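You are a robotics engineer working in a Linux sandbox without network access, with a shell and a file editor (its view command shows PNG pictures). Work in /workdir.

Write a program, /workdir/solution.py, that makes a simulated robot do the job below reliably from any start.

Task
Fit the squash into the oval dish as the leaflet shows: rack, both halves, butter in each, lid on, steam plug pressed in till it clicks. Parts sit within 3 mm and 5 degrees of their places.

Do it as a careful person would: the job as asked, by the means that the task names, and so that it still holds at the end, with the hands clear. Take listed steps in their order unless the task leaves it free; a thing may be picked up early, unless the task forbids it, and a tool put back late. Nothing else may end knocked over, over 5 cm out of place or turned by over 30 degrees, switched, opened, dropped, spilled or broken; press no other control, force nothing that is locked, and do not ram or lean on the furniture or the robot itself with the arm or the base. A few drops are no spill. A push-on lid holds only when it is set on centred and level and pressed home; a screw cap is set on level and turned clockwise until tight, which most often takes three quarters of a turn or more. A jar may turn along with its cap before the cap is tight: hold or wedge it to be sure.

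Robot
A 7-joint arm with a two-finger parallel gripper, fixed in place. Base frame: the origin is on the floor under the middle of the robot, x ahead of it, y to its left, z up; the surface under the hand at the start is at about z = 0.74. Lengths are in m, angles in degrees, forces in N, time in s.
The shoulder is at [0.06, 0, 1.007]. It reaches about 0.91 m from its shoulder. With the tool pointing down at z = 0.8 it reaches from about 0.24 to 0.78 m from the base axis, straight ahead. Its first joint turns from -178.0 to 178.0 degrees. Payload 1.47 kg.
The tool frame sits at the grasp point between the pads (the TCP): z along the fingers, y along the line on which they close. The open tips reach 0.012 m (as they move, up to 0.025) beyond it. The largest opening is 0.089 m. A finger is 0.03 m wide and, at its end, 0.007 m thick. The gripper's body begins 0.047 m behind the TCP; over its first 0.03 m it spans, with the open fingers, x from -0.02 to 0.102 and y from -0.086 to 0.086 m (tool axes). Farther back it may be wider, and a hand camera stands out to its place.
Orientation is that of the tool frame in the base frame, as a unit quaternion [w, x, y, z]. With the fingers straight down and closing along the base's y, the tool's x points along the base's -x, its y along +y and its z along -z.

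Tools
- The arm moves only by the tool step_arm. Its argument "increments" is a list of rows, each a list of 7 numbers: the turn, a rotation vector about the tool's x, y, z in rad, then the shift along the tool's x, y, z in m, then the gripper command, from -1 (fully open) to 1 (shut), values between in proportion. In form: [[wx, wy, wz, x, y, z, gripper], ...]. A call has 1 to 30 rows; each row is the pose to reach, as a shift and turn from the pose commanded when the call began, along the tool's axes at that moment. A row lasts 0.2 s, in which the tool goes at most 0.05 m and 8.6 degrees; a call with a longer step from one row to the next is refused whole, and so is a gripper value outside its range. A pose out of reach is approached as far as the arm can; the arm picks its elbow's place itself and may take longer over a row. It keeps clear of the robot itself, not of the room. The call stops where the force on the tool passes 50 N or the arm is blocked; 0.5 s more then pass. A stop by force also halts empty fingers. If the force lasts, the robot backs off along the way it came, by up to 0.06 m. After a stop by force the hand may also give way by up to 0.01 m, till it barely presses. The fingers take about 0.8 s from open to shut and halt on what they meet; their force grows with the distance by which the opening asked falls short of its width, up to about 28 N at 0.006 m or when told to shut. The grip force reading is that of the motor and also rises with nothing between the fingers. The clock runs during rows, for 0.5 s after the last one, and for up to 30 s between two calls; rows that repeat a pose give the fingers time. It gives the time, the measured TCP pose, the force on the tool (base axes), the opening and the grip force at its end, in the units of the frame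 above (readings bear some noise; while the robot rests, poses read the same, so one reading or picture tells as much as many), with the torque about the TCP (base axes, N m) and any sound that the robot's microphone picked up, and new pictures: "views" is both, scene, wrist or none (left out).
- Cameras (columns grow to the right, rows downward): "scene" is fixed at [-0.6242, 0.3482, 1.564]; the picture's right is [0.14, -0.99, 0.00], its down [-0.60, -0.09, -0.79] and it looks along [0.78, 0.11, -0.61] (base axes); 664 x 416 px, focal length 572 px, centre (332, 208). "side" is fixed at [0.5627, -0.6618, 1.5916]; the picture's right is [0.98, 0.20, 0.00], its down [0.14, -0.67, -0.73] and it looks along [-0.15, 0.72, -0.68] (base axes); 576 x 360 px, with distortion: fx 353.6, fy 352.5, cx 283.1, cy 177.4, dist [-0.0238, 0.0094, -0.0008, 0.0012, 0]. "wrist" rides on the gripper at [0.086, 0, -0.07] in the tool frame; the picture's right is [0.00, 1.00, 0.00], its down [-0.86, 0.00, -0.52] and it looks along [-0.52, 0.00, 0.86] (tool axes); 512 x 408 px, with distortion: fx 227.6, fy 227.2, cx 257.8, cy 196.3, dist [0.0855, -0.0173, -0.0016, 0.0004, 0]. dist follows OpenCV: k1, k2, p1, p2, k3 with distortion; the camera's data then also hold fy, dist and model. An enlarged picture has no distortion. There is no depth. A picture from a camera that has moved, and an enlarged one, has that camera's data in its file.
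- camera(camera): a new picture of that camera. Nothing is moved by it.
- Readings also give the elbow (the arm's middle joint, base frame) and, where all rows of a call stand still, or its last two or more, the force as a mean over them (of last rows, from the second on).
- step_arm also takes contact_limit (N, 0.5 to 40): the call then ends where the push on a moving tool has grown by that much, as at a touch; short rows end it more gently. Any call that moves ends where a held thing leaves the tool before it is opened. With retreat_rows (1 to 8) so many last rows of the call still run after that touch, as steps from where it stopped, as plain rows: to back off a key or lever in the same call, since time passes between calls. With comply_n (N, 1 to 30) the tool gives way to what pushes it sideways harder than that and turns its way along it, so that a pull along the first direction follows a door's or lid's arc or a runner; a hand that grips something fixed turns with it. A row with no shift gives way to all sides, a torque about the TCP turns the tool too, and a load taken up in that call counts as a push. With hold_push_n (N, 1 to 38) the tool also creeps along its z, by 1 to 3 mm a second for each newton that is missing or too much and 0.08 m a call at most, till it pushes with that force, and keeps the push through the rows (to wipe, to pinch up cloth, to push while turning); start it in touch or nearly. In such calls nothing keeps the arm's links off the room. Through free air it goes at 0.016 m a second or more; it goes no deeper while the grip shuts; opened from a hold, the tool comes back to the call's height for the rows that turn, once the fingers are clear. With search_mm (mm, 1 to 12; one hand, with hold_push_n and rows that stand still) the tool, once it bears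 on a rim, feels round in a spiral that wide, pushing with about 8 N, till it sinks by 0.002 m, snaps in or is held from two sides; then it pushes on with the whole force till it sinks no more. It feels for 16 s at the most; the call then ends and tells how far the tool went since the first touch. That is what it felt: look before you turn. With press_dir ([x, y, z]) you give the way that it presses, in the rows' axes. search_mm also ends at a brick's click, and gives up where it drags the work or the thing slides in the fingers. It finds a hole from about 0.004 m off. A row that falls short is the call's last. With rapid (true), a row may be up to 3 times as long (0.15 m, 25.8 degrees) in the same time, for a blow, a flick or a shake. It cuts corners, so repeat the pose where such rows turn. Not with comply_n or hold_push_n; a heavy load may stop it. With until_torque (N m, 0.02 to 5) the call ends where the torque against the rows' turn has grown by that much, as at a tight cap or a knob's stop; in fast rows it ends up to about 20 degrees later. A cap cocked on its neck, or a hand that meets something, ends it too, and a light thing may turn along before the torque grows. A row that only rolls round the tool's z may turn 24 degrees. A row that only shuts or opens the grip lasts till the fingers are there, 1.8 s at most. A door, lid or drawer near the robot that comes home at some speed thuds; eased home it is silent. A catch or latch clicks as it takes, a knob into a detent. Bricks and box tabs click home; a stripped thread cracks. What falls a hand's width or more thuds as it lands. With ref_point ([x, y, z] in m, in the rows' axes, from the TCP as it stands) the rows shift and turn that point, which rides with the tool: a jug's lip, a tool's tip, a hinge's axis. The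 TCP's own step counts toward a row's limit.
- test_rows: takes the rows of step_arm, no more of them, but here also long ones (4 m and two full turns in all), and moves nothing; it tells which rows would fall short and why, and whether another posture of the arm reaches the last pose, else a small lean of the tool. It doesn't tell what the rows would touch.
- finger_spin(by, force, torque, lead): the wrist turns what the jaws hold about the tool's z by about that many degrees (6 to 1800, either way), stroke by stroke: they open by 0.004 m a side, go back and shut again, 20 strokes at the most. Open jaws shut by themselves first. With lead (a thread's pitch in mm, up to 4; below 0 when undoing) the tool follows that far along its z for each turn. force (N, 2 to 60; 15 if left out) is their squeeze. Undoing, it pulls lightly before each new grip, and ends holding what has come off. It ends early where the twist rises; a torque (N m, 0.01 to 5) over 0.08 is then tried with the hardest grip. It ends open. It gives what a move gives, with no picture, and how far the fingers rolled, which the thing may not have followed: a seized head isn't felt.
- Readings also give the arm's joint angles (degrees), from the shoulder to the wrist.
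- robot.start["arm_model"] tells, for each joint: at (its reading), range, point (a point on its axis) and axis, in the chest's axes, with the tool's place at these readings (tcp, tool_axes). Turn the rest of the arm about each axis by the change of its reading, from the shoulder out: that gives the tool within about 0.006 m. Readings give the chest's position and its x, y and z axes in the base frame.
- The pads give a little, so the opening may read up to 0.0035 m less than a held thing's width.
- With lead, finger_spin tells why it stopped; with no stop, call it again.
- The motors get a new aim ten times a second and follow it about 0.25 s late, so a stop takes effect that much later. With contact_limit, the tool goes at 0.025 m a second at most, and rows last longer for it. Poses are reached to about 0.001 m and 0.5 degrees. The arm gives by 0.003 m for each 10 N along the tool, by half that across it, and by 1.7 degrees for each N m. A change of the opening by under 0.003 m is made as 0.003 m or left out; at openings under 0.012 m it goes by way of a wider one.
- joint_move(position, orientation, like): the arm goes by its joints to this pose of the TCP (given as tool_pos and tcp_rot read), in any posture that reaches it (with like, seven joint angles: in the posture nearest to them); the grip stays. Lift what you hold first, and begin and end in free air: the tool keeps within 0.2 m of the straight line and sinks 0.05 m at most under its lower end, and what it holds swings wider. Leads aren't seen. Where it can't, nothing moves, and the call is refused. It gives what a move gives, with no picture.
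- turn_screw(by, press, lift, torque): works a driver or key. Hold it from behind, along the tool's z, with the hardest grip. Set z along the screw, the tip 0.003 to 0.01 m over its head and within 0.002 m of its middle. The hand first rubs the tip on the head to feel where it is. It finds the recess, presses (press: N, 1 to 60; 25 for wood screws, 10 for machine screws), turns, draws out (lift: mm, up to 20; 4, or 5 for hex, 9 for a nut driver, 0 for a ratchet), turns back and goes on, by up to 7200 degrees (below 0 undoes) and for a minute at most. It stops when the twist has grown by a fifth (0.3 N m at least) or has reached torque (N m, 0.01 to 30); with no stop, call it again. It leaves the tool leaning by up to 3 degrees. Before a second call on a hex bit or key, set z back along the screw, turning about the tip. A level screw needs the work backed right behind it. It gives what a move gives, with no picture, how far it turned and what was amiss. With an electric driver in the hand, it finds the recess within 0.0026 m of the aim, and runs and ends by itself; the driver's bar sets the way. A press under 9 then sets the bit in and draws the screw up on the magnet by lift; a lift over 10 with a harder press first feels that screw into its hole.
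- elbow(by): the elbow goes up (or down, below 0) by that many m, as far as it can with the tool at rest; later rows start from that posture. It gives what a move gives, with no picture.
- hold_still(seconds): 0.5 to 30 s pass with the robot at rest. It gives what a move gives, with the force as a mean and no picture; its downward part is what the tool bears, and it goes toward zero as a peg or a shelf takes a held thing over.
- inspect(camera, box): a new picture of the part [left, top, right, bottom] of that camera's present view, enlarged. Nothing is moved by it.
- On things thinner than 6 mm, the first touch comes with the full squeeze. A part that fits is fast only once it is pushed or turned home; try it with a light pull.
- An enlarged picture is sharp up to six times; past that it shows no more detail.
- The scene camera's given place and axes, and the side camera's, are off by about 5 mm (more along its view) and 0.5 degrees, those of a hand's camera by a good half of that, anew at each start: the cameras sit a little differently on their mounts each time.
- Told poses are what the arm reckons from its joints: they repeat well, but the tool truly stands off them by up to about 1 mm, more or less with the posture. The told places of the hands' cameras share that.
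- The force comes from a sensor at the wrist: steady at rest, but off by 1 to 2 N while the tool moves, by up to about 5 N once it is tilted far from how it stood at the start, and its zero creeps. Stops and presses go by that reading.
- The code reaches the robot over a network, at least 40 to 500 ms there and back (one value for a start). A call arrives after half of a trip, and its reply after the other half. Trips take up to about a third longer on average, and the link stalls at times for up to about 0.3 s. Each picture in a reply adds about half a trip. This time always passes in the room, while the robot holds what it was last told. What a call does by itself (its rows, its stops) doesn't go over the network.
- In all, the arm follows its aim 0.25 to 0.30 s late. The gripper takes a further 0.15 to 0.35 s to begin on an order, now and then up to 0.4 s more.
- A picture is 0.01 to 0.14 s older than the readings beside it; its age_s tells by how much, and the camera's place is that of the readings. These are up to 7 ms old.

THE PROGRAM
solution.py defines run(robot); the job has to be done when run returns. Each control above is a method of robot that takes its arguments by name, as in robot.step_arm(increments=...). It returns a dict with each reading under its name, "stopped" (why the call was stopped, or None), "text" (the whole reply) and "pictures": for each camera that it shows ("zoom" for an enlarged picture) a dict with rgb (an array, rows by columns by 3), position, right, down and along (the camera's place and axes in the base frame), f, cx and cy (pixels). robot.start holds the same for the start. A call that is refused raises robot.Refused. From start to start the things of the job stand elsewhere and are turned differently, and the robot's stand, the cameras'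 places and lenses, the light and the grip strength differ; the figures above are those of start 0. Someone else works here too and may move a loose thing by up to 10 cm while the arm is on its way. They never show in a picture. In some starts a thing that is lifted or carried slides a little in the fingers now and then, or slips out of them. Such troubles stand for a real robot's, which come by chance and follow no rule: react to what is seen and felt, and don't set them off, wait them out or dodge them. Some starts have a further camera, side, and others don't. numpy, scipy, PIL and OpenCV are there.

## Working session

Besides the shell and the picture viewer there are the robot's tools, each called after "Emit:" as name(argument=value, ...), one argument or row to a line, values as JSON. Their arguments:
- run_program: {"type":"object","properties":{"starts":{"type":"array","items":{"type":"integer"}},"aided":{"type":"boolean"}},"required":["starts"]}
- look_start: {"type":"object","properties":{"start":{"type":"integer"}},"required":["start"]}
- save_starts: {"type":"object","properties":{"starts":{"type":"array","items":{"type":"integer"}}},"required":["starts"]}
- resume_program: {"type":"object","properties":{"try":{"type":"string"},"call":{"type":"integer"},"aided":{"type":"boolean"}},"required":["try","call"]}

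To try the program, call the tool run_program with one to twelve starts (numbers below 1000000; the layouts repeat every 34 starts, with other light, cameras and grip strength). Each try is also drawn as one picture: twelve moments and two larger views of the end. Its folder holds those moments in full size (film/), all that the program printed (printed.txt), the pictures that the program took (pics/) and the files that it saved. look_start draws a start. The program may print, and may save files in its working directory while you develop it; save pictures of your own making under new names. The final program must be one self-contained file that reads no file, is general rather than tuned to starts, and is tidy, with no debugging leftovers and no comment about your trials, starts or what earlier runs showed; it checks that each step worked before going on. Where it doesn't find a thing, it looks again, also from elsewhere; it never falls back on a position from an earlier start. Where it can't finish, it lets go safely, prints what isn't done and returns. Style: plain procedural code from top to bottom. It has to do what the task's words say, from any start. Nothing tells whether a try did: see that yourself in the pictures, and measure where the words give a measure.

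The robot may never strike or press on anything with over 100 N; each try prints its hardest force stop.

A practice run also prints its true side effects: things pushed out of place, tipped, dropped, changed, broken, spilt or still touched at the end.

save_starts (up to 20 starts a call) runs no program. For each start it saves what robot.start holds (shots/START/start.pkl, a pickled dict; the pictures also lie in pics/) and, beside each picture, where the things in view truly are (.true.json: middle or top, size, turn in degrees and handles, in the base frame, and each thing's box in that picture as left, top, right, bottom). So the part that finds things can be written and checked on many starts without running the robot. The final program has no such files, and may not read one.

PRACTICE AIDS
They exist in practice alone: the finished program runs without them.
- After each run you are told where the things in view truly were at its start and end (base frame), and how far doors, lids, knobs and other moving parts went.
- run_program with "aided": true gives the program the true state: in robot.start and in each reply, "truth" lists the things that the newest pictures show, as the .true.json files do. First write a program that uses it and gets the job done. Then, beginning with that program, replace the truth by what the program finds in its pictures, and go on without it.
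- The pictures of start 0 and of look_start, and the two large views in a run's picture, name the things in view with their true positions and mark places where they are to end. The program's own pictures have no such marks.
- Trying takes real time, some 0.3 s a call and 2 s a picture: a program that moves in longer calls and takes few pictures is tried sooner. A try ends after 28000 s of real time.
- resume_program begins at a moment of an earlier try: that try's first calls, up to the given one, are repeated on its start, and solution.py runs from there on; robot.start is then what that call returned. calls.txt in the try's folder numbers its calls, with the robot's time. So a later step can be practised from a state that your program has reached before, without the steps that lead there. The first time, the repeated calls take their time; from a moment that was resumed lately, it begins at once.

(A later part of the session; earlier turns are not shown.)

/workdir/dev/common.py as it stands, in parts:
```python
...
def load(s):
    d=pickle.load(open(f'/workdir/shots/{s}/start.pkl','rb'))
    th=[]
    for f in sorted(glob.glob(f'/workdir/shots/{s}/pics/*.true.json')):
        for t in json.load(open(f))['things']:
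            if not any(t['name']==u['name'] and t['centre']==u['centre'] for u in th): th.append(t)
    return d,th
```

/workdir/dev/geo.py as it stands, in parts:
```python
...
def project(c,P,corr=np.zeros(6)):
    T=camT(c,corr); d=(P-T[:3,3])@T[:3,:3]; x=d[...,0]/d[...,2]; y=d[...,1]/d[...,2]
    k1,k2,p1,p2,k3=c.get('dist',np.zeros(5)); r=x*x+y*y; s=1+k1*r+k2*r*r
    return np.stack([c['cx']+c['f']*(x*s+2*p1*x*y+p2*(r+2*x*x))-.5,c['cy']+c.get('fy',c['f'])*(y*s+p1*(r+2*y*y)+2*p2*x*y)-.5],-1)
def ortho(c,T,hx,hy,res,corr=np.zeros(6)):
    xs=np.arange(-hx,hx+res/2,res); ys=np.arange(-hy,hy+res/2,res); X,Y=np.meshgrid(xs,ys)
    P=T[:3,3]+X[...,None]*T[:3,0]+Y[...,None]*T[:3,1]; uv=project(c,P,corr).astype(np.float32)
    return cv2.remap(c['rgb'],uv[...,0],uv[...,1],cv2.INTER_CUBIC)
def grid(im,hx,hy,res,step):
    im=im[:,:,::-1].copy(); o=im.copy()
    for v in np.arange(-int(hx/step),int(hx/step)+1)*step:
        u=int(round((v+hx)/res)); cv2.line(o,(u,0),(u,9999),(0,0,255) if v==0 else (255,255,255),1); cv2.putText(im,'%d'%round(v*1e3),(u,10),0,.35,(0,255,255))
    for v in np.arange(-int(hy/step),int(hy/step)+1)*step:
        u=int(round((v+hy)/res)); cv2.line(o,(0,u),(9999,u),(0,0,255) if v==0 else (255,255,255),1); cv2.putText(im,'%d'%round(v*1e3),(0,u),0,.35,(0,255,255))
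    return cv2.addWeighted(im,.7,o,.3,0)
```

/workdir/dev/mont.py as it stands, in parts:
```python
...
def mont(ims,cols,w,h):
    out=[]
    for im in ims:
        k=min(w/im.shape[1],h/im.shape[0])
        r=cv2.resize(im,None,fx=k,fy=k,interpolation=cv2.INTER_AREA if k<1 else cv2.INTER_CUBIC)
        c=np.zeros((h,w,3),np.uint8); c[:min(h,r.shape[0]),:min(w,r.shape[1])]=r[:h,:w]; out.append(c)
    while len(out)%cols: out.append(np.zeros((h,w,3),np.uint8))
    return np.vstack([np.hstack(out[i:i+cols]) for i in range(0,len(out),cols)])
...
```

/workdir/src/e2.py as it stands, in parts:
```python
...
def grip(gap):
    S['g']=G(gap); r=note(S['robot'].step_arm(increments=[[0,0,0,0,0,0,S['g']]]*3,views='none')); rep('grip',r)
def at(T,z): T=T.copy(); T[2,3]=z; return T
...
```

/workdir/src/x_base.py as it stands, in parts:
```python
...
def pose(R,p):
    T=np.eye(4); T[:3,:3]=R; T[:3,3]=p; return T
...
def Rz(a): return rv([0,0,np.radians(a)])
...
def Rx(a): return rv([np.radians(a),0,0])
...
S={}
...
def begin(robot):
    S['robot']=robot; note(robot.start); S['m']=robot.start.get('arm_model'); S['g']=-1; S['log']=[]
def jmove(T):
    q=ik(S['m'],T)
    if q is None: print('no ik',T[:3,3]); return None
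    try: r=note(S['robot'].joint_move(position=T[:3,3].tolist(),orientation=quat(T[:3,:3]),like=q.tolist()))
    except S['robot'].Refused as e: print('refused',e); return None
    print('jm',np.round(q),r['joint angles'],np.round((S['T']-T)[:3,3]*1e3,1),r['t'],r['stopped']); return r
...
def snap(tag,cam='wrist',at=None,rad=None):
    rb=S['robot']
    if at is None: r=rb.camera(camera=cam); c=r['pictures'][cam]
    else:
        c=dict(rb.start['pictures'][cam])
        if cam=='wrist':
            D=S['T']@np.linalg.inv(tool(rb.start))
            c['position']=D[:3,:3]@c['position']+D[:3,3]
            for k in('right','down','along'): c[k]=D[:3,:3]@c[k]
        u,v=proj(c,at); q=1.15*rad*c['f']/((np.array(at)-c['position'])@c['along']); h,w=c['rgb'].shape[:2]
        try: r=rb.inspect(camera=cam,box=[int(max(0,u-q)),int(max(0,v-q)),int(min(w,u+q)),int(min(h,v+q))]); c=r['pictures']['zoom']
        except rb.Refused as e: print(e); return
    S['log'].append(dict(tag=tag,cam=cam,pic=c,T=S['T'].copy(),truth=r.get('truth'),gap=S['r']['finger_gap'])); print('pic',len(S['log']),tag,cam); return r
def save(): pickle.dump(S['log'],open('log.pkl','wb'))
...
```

View /tmp/m1.png

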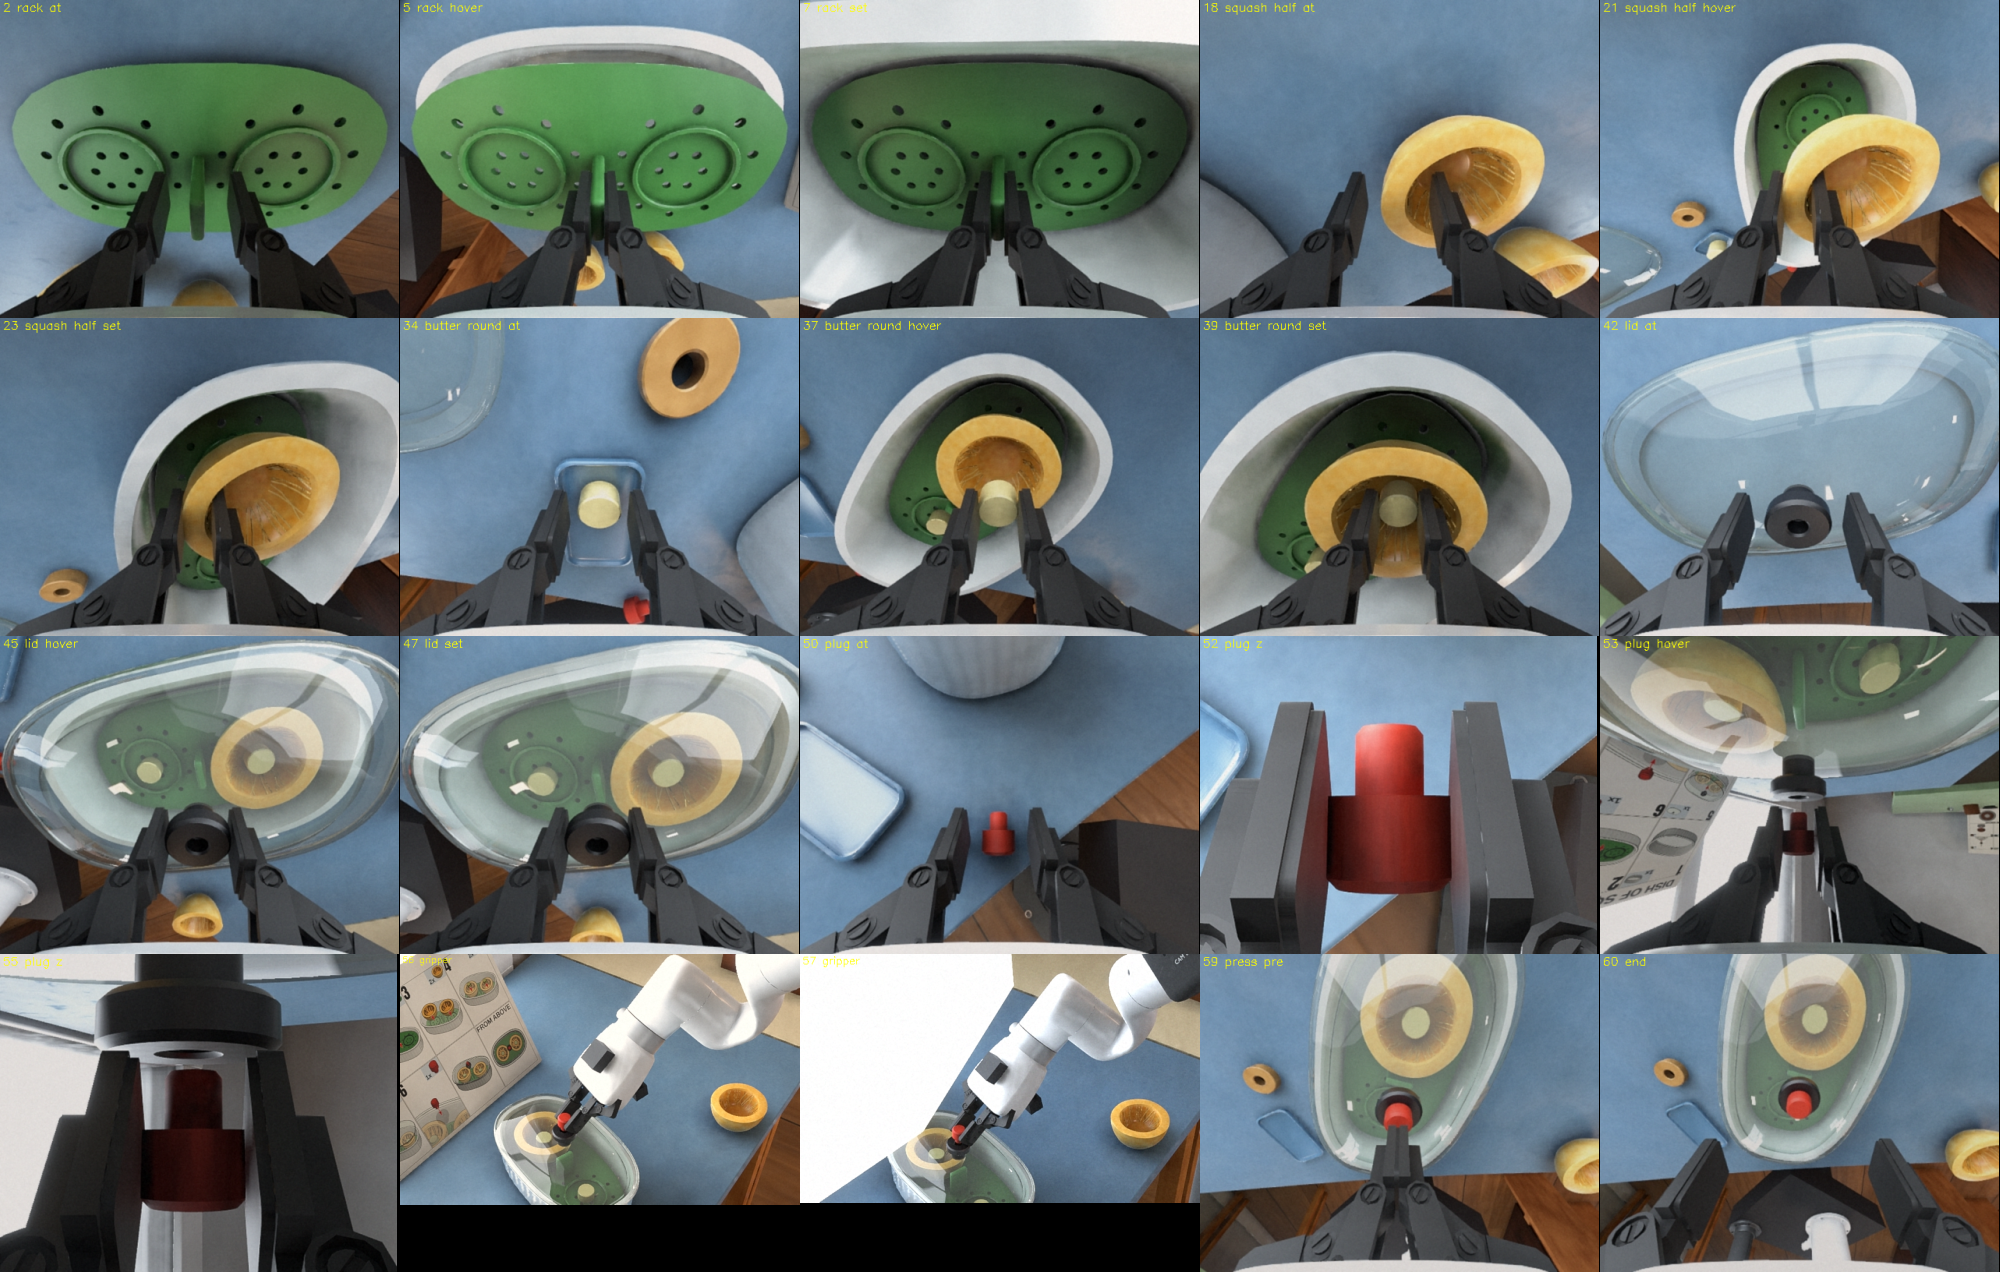

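```bash
cd /workdir
python3 - <<'E'
from dev.geo import *
L=pickle.load(open('runs/005_start4/log.pkl','rb')); k=np.load('/tmp/corr4.npy')
def top(c,T,hx,hy,res,step,k=np.zeros(6)): return grid(ortho(c,T,hx,hy,res,k),hx,hy,res,step)
ims=[]
l=L[55]; print((l['T'][:3,3]-l['pic']['position'])@l['T'][:3,:3])
ims.append(top(l['pic'],l['T']@pose(Rx(90),[0,0,-.12]),.16,.16,.0006,.02))
l=L[60]; print((l['T'][:3,3]-l['pic']['position'])@l['T'][:3,:3])
ims.append(top(l['pic'],l['T']@pose(Rz(90)@Rx(90),[0,0,-.12]),.16,.16,.0006,.02))
l=L[49]; ims.append(top(l['pic'],l['T']@pose(Rz(90)@Rx(90),[0.015,0,-.02]),.07,.07,.00026,.01,k))
d,th=load(2); t=[t for t in th if 'leaf' in t['name']][0]; T=pose(Rz(t['yaw']),[*t['centre'][:2],.74])
im=d['pictures']['scene']['rgb'][:,:,::-1].copy(); im=cv2.resize(im,None,fx=2,fy=2)
P=np.array([[-.21,-.0965,0],[.21,-.0965,0],[.21,0,.265],[-.21,0,.265],[-.21,-.0965,0],[-.21,.0965,0],[-.21,0,.265]])@T[:3,:3].T+T[:3,3]
cv2.polylines(im,[np.int32(project(d['pictures']['scene'],P)*2+.5)],False,(0,0,255)); ims.append(im[0:533,180:713])
L1=pickle.load(open('runs/004_start4/log.pkl','rb'))
ims.append(top(L1[27]['pic'],pose(Rz(140)@Rx(-90),[.07,.65,.74]),.16,.16,.0006,.02,k))
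ims.append(top(L[47]['pic'],pose(Rz(24),[.379,.366,.814]),.16,.16,.0006,.02,k))
cv2.imwrite('/tmp/m1.png',mont(ims,3,534,534))
# outlines
def outline(im,feat,res,hx,hy):
    f=cv2.GaussianBlur(feat(im.astype(np.float32)),(0,0),1); c=max(cv2.findContours((f>0).astype(np.uint8),0,1)[0],key=cv2.contourArea)[:,0]
    return (c*res-[hx,hy])*1e3
def se(P,a,b):
    def f(x):
        Q=(P-x[:2])@Rz(x[2])[:2,:2]; r=np.hypot(*Q.T); return r*(1-(abs(Q[:,0]/x[3])**x[5]+abs(Q[:,1]/x[4])**x[5])**(-1/x[5]))
    r=least_squares(f,[0,0,0,a,b,2.6],loss='soft_l1',f_scale=.3); print(r.x.round(2),r.fun.std())
se(outline(ortho(L1[0]['pic'],pose(Rz(-120),[.626,.01,.751]),.14,.085,.0002,k),lambda i:i[...,1]-i[...,0]/2-i[...,2]/2-30,.0002,.14,.085),125,73)
se(outline(ortho(L1[8]['pic'],pose(Rz(24),[.379,.366,.814]),.15,.1,.0002,k),lambda i:i.min(-1)-150,.0002,.15,.1),143,91)
for i in (4,6,7):
  P=outline(ortho(L1[i]['pic'],pose(Rz(-45),[.444,.11,.7885]),.06,.06,.0002,k),lambda i:i[...,0]-i[...,2]-40,.0002,.06,.06)
  a=np.arctan2(P[:,1],P[:,0]); r=np.hypot(*P.T); A=np.column_stack([np.ones(len(a))]+[f(n*a) for n in range(1,9) for f in(np.cos,np.sin)]); print(np.linalg.lstsq(A,r)[0].round(2))
E
```

```text
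[ 0.853141   -0.65833044  0.26794374]
[0.49017719 0.59179281 0.74230483]
[ -0.31   0.38   0.18 125.3   73.37   2.57] 0.1334151676583712
[ -0.17   0.41   0.36 142.83  90.93   2.6 ] 0.07883613084758424
[ 5.105e+01 -2.700e-01  4.800e-01 -4.000e-02  1.600e-01  2.300e-01
  3.300e-01  5.000e-02  6.000e-02  1.000e-01  7.000e-02  8.000e-02
  3.000e-02  6.000e-02  2.100e-01  3.000e-02 -1.200e-01]
[ 5.116e+01 -7.900e-01 -6.000e-02 -1.000e-02  4.000e-02  2.700e-01
  2.200e-01  0.000e+00 -1.000e-02 -1.000e-02  2.000e-02 -2.000e-02
  3.000e-02 -0.000e+00  2.300e-01 -2.000e-02 -4.000e-02]
[ 5.11e+01 -1.70e-01 -2.30e-01 -2.00e-02  2.00e-02  2.90e-01  2.00e-01
  3.00e-02 -2.00e-02 -1.00e-02  3.00e-02 -3.00e-02  2.00e-02 -2.00e-02
  2.40e-01  0.00e+00 -4.00e-02]
```

View /tmp/m1.png

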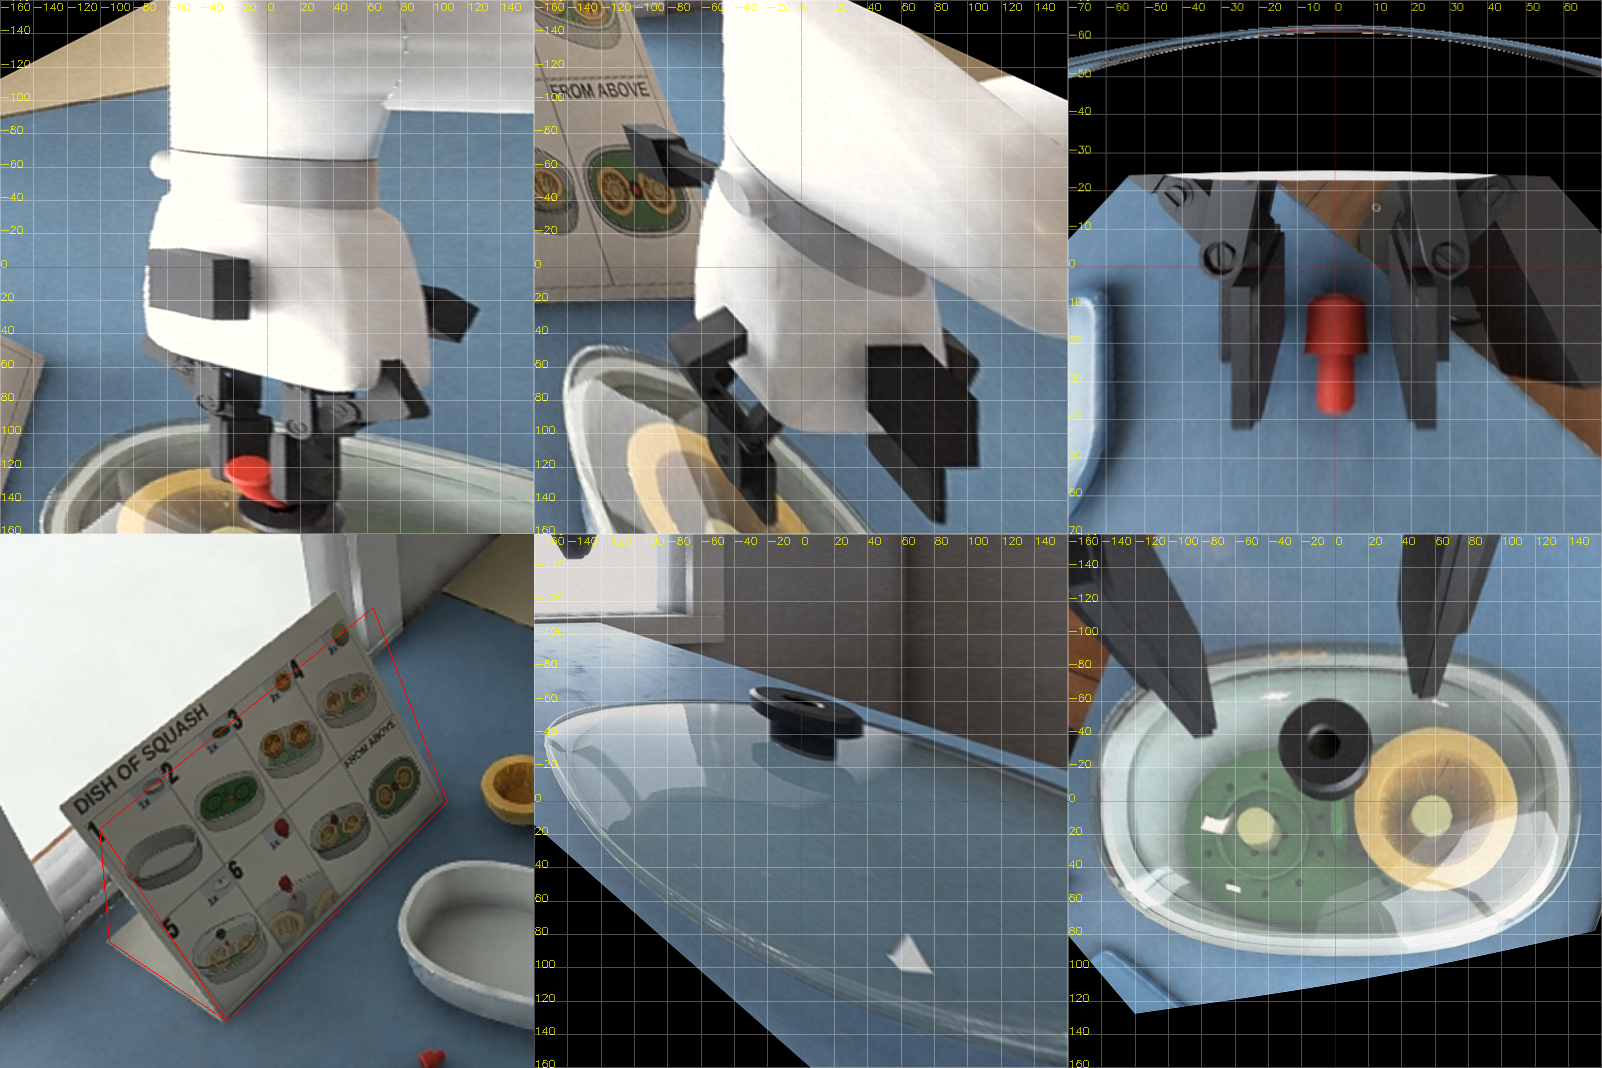

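```bash
cd /workdir; cat > src/e4.py <<'E'
def run(robot):
    begin(robot); c=robot.start['pictures']['scene']; p=np.array([.42,.33,1.0])
    v=p+[0,0,.1]-c['position']; v/=np.linalg.norm(v); s=np.cross(v,[0,0,1.]); s/=np.linalg.norm(s); z=np.cross(v,s)
    for x in (s,-v,v):
        R=np.column_stack([x,np.cross(z,x),z])
        if jmove(pose(R,p)) is None: continue
        for gap in (.022,.089):
            grip(gap); snap('gripper','scene',at=S['T'][:3]@[0,0,-.12,1],rad=.16)
    save()
E
(cat src/x_base.py; sed -n '1,/^def run/p' src/e2.py | head -n -1; cat src/e4.py) > solution.py;  sed -i "s/; print('pic',len(S\['log'\]),tag,cam)//; s/; rep('grip',r)//" solution.py
```

```text
(no output)
```

Emit:
run_program(
  starts=[9],
  aided=true,
)

```text
start 9: the program ran to its end; ended at 25 s after 15 calls; force stops 0; side effects: none; picture: runs/007_start9/film.png
truly, at the start (base frame, m): oval dish middle [0.438, 0.484, 0.777], turned 45.0 degrees; steaming rack middle [0.687, 0.136, 0.77], turned -170.0 degrees; small squash half middle [0.456, 0.216, 0.765], turned -120.0 degrees; herb butter round middle [0.184, 0.473, 0.753], turned -30.0 degrees; small squash half middle [0.587, 0.374, 0.765], turned 7.0 degrees; herb butter round middle [0.209, 0.517, 0.753], turned -30.0 degrees; domed lid middle [0.235, 0.801, 0.77], turned -89.0 degrees; steam plug middle [0.296, 0.299, 0.751], turned 131.0 degrees; butter saucer middle [0.196, 0.495, 0.744], turned 60.0 degrees
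truly, at the end (base frame, m): oval dish middle [0.438, 0.484, 0.777], turned 45.0 degrees; steaming rack middle [0.687, 0.136, 0.77], turned -170.0 degrees; small squash half middle [0.456, 0.216, 0.765], turned -120.0 degrees; herb butter round middle [0.184, 0.473, 0.753], turned -30.0 degrees; small squash half middle [0.587, 0.374, 0.765], turned 7.0 degrees; herb butter round middle [0.209, 0.517, 0.753], turned -30.0 degrees; domed lid middle [0.235, 0.801, 0.77], turned -89.0 degrees; steam plug middle [0.296, 0.299, 0.751], turned 131.0 degrees; plug stand middle [0.31, 0.574, 0.747], turned -45.0 degrees; butter saucer middle [0.196, 0.495, 0.744], turned 60.0 degrees; squash leaflet middle [0.733, 0.612, 0.873], turned -49.0 degrees
jm [ 51.  12.   0.  97. -18.  85.  38.] [51.2, 12.3, 0.0, 96.3, -18.2, 84.9, 38.5] [ 0.9 -0.3  0.1] 3.4 None
jm [ 51.  12.   0.  97. -18.  85. 128.] [51.5, 12.2, -0.3, 96.3, -18.1, 84.9, 128.3] [0.  0.3 0.6] 11.0 None
jm [ 51.  12.   0.  97. -18.  85. -52.] [47.3, 12.2, 4.4, 96.4, -18.9, 85.0, -51.2] [ 0.4  0.1 -0.1] 20.2 None
```

```bash
cd /workdir; python3 - <<'E'
from dev.geo import *
L=pickle.load(open(sorted(glob.glob('runs/*'))[-1]+'/log.pkl','rb')); ims=[]
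for l in L:
    v=(l['T'][:3,3]-l['pic']['position'])@l['T'][:3,:3]; print(v.round(2),l['gap'])
    ims.append(grid(ortho(l['pic'],l['T']@pose((Rz(90) if abs(v[0])>abs(v[1]) else np.eye(3))@Rx(90),[0,0,-.12]),.13,.16,.0006),.13,.16,.0006,.02))
cv2.imwrite('/tmp/m1.png',mont(ims[:4],4,434,534))
E
```

```text
[ 0.   -0.98  0.09] 0.022
[ 0.   -0.98  0.09] 0.0889
[-0.98 -0.    0.09] 0.0223
[-0.98 -0.    0.09] 0.0889
[0.98 0.   0.09] 0.0216
[0.98 0.   0.09] 0.0889
```

View /tmp/m1.png

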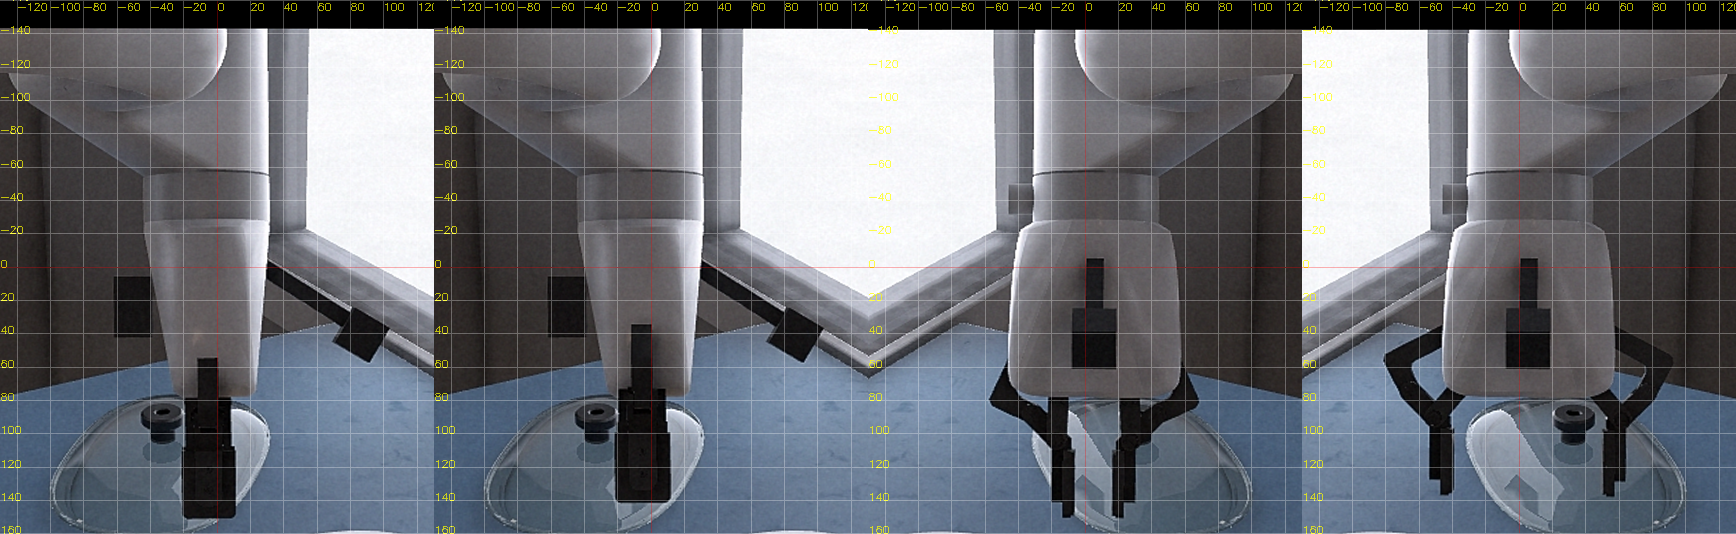

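```bash
cd /workdir
python3 - <<'E'
from dev.geo import *
def ring(r,z,n=24): a=np.arange(n)*2*np.pi/n; return np.c_[r*np.cos(a),r*np.sin(a),np.full(n,z)]
pts={'oval dish':ring(1,.074)*[.139,.087,1],'steaming rack':ring(1,.011)*[.11,.062,1],'small squash half':ring(.043,.05),'herb butter round':ring(.006,.018),'steam plug':ring(.003,.013),'domed lid':ring(.014,.06),'plug stand':ring(.014,.014),'table':ring(.035,0)}
out={k:[] for k in pts}
for s in range(40):
    d,th=load(s)
    for cam,c in d['pictures'].items():
        if cam!='wrist': continue
        hsv=cv2.cvtColor(cv2.GaussianBlur(c['rgb'],(0,0),.7).astype(np.float32)/255,cv2.COLOR_RGB2HSV)
        for t in th:
          for n in [t['name']]+(['table'] if t['name']=='steam plug' else []):
            if n not in pts: continue
            P=pts[n]@Rz(t['yaw']).T+[*t['centre'][:2],t['foot_top_z'][0]]
            if ((P-c['position'])@c['along']/np.linalg.norm(P-c['position'],axis=1)).min()<.55: continue
            uv=np.round(project(c,P)).astype(int)
            if uv.min()<0 or uv[:,0].max()>511 or uv[:,1].max()>225: continue
            v=hsv[uv[:,1],uv[:,0]]; v[:,0]=(v[:,0]+60)%360-60; out[n].append(np.median(v,0))
for k,v in out.items():
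    v=np.array(v); print(k,len(v),*[np.percentile(v[:,i],[0,10,50,90,100]).round(2) for i in range(3)])
# bowl profile by carving
L=pickle.load(open('runs/004_start4/log.pkl','rb')); L5=pickle.load(open('runs/005_start4/log.pkl','rb')); k=np.load('/tmp/corr4.npy')
for c,p in ((L[24]['pic'],[.549,.187,.74]),(L[24]['pic'],[.444,.11,.74])):
    im=c['rgb'].astype(np.float32); m=cv2.GaussianBlur((im[...,0]-im[...,2])/(im.sum(-1)+10),(0,0),.5)
    res=[]
    for z in (0,2,5,10,15,20,25,30,35,40,45,48,50):
        best=0
        for dx in np.arange(-.0015,.0016,.0005):
          for r in np.arange(.015,.056,.00025):
            uv=project(c,ring(r,z/1e3,90)+p+[dx,0,0],k).astype(np.float32)
            if (cv2.remap(m,uv[None,:,0],uv[None,:,1],1,borderMode=1)<0.0).sum()>1: break
          best=max(best,r)
        res.append((z,round(float(best)*1e3,1)))
    print(res)
E
```

```text
oval dish 5 [  0.    13.46  60.   152.8  206.67] [0.   0.01 0.02 0.05 0.07] [0.86 0.86 0.89 0.99 1.  ]Traceback (most recent call last):
  File "<stdin>", line 19, in <module>
IndexError: too many indices for array: array is 1-dimensional, but 2 were indexed
```

```bash
cd /workdir; cat > dev/col.py <<'E'
from dev.geo import *
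def ring(r,z,n=24): a=np.arange(n)*2*np.pi/n; return np.c_[r*np.cos(a),r*np.sin(a),np.full(n,z)]
pts={'oval dish':ring(1,.074)*[.139,.087,1],'steaming rack':ring(1,.011)*[.11,.062,1],'small squash half':ring(.043,.05),'herb butter round':ring(.006,.018),'steam plug':ring(.003,.013),'domed lid':ring(.014,.06),'plug stand':ring(.014,.014),'table':ring(.035,0)}
np.set_printoptions(suppress=True)
for cams in (('wrist',),('scene','side')):
  out={k:[] for k in pts}
  for s in range(40):
    d,th=load(s)
    for cam,c in d['pictures'].items():
        if cam not in cams: continue
        hsv=cv2.cvtColor(cv2.GaussianBlur(c['rgb'],(0,0),.7).astype(np.float32)/255,cv2.COLOR_RGB2HSV); h,w=hsv.shape[:2]
        for t in th:
          for n in [t['name']]+(['table'] if t['name']=='steam plug' else []):
            if n not in pts or (cam!='wrist' and n not in('steaming rack','small squash half','table')): continue
            P=pts[n]@Rz(t['yaw']).T+[*t['centre'][:2],t['foot_top_z'][0]]
            if ((P-c['position'])@c['along']/np.linalg.norm(P-c['position'],axis=1)).min()<.55: continue
            uv=np.round(project(c,P)).astype(int); uv=uv[(uv.min(1)>=0)&(uv[:,0]<w)&(uv[:,1]<(228 if cam=='wrist' else h))]
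            if len(uv)<12: continue
            v=hsv[uv[:,1],uv[:,0]]; v[:,0]=(v[:,0]+60)%360-60; out[n].append(np.median(v,0))
  for k,v in out.items():
    if v: v=np.array(v,float); print(cams[0],k,len(v),*[np.percentile(v[:,i],[0,15,50,85,100]).round(2 if i else 0) for i in range(3)])
L=pickle.load(open('runs/004_start4/log.pkl','rb')); k=np.load('/tmp/corr4.npy')
for c,p in ((L[24]['pic'],[.549,.187,.74]),(L[24]['pic'],[.444,.11,.74])):
    im=c['rgb'].astype(np.float32); m=cv2.GaussianBlur((im[...,0]-im[...,2])/(im.sum(-1)+10),(0,0),.5)
    res=[]
    for z in (0,2,5,10,15,20,25,30,35,40,45,48,50):
        best=0
        for dx in np.arange(-.0015,.0016,.0005):
          for r in np.arange(.015,.056,.00025):
            uv=project(c,ring(r,z/1e3,90)+p+[dx,0,0],k).astype(np.float32)
            if (cv2.remap(m,uv[None,:,0],uv[None,:,1],1,borderMode=1)<0.04).sum()>1: break
          best=max(best,r)
        res.append((z,round(float(best)*1e3,1)))
    print(res)
E
python3 -m dev.col
```

```text
wrist oval dish 21 [  0.  60. 207. 217. 228.] [0.   0.02 0.03 0.09 0.16] [0.75 0.8  0.92 0.97 1.  ]
wrist steaming rack 3 [112. 112. 113. 113. 114.] [0.46 0.47 0.48 0.49 0.5 ] [0.44 0.45 0.47 0.5  0.51]
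wrist small squash half 25 [33. 36. 40. 42. 55.] [0.43 0.52 0.58 0.62 0.67] [0.84 0.87 0.93 1.   1.  ]
wrist herb butter round 38 [44. 47. 53. 59. 61.] [0.11 0.19 0.25 0.29 0.35] [0.8  0.85 0.93 1.   1.  ]
wrist steam plug 21 [-19.   1.   5.   5.   6.] [0.02 0.6  0.71 0.75 0.84] [0.38 0.5  0.64 0.8  0.92]
wrist domed lid 10 [-22. 208. 223. 237. 249.] [0.04 0.05 0.09 0.12 0.22] [0.29 0.33 0.5  0.66 0.74]
wrist plug stand 17 [28. 28. 31. 33. 35.] [0.32 0.36 0.4  0.52 0.55] [0.58 0.66 0.78 0.84 1.  ]
wrist table 23 [-43. 206. 212. 213. 216.] [0.03 0.23 0.34 0.38 0.41] [0.35 0.49 0.63 0.71 0.83]
scene steaming rack 80 [ 22. 112. 120. 133. 213.] [0.07 0.29 0.38 0.47 0.57] [0.13 0.29 0.37 0.43 0.54]
scene small squash half 160 [ 22.  34.  37.  38. 207.] [0.07 0.48 0.54 0.61 0.64] [0.18 0.45 0.6  0.74 0.97]
scene table 80 [ 20. 209. 212. 215. 221.] [0.02 0.2  0.34 0.39 0.57] [0.21 0.34 0.45 0.57 0.82]
[(0, 19.5), (2, 23.8), (5, 29.0), (10, 34.8), (15, 38.5), (20, 42.0), (25, 45.0), (30, 46.8), (35, 48.8), (40, 50.5), (45, 51.0), (48, 50.3), (50, 45.0)]
[(0, 19.5), (2, 23.5), (5, 28.0), (10, 35.5), (15, 39.0), (20, 42.0), (25, 45.0), (30, 47.0), (35, 49.0), (40, 50.5), (45, 52.8), (48, 52.5), (50, 50.5)]
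```

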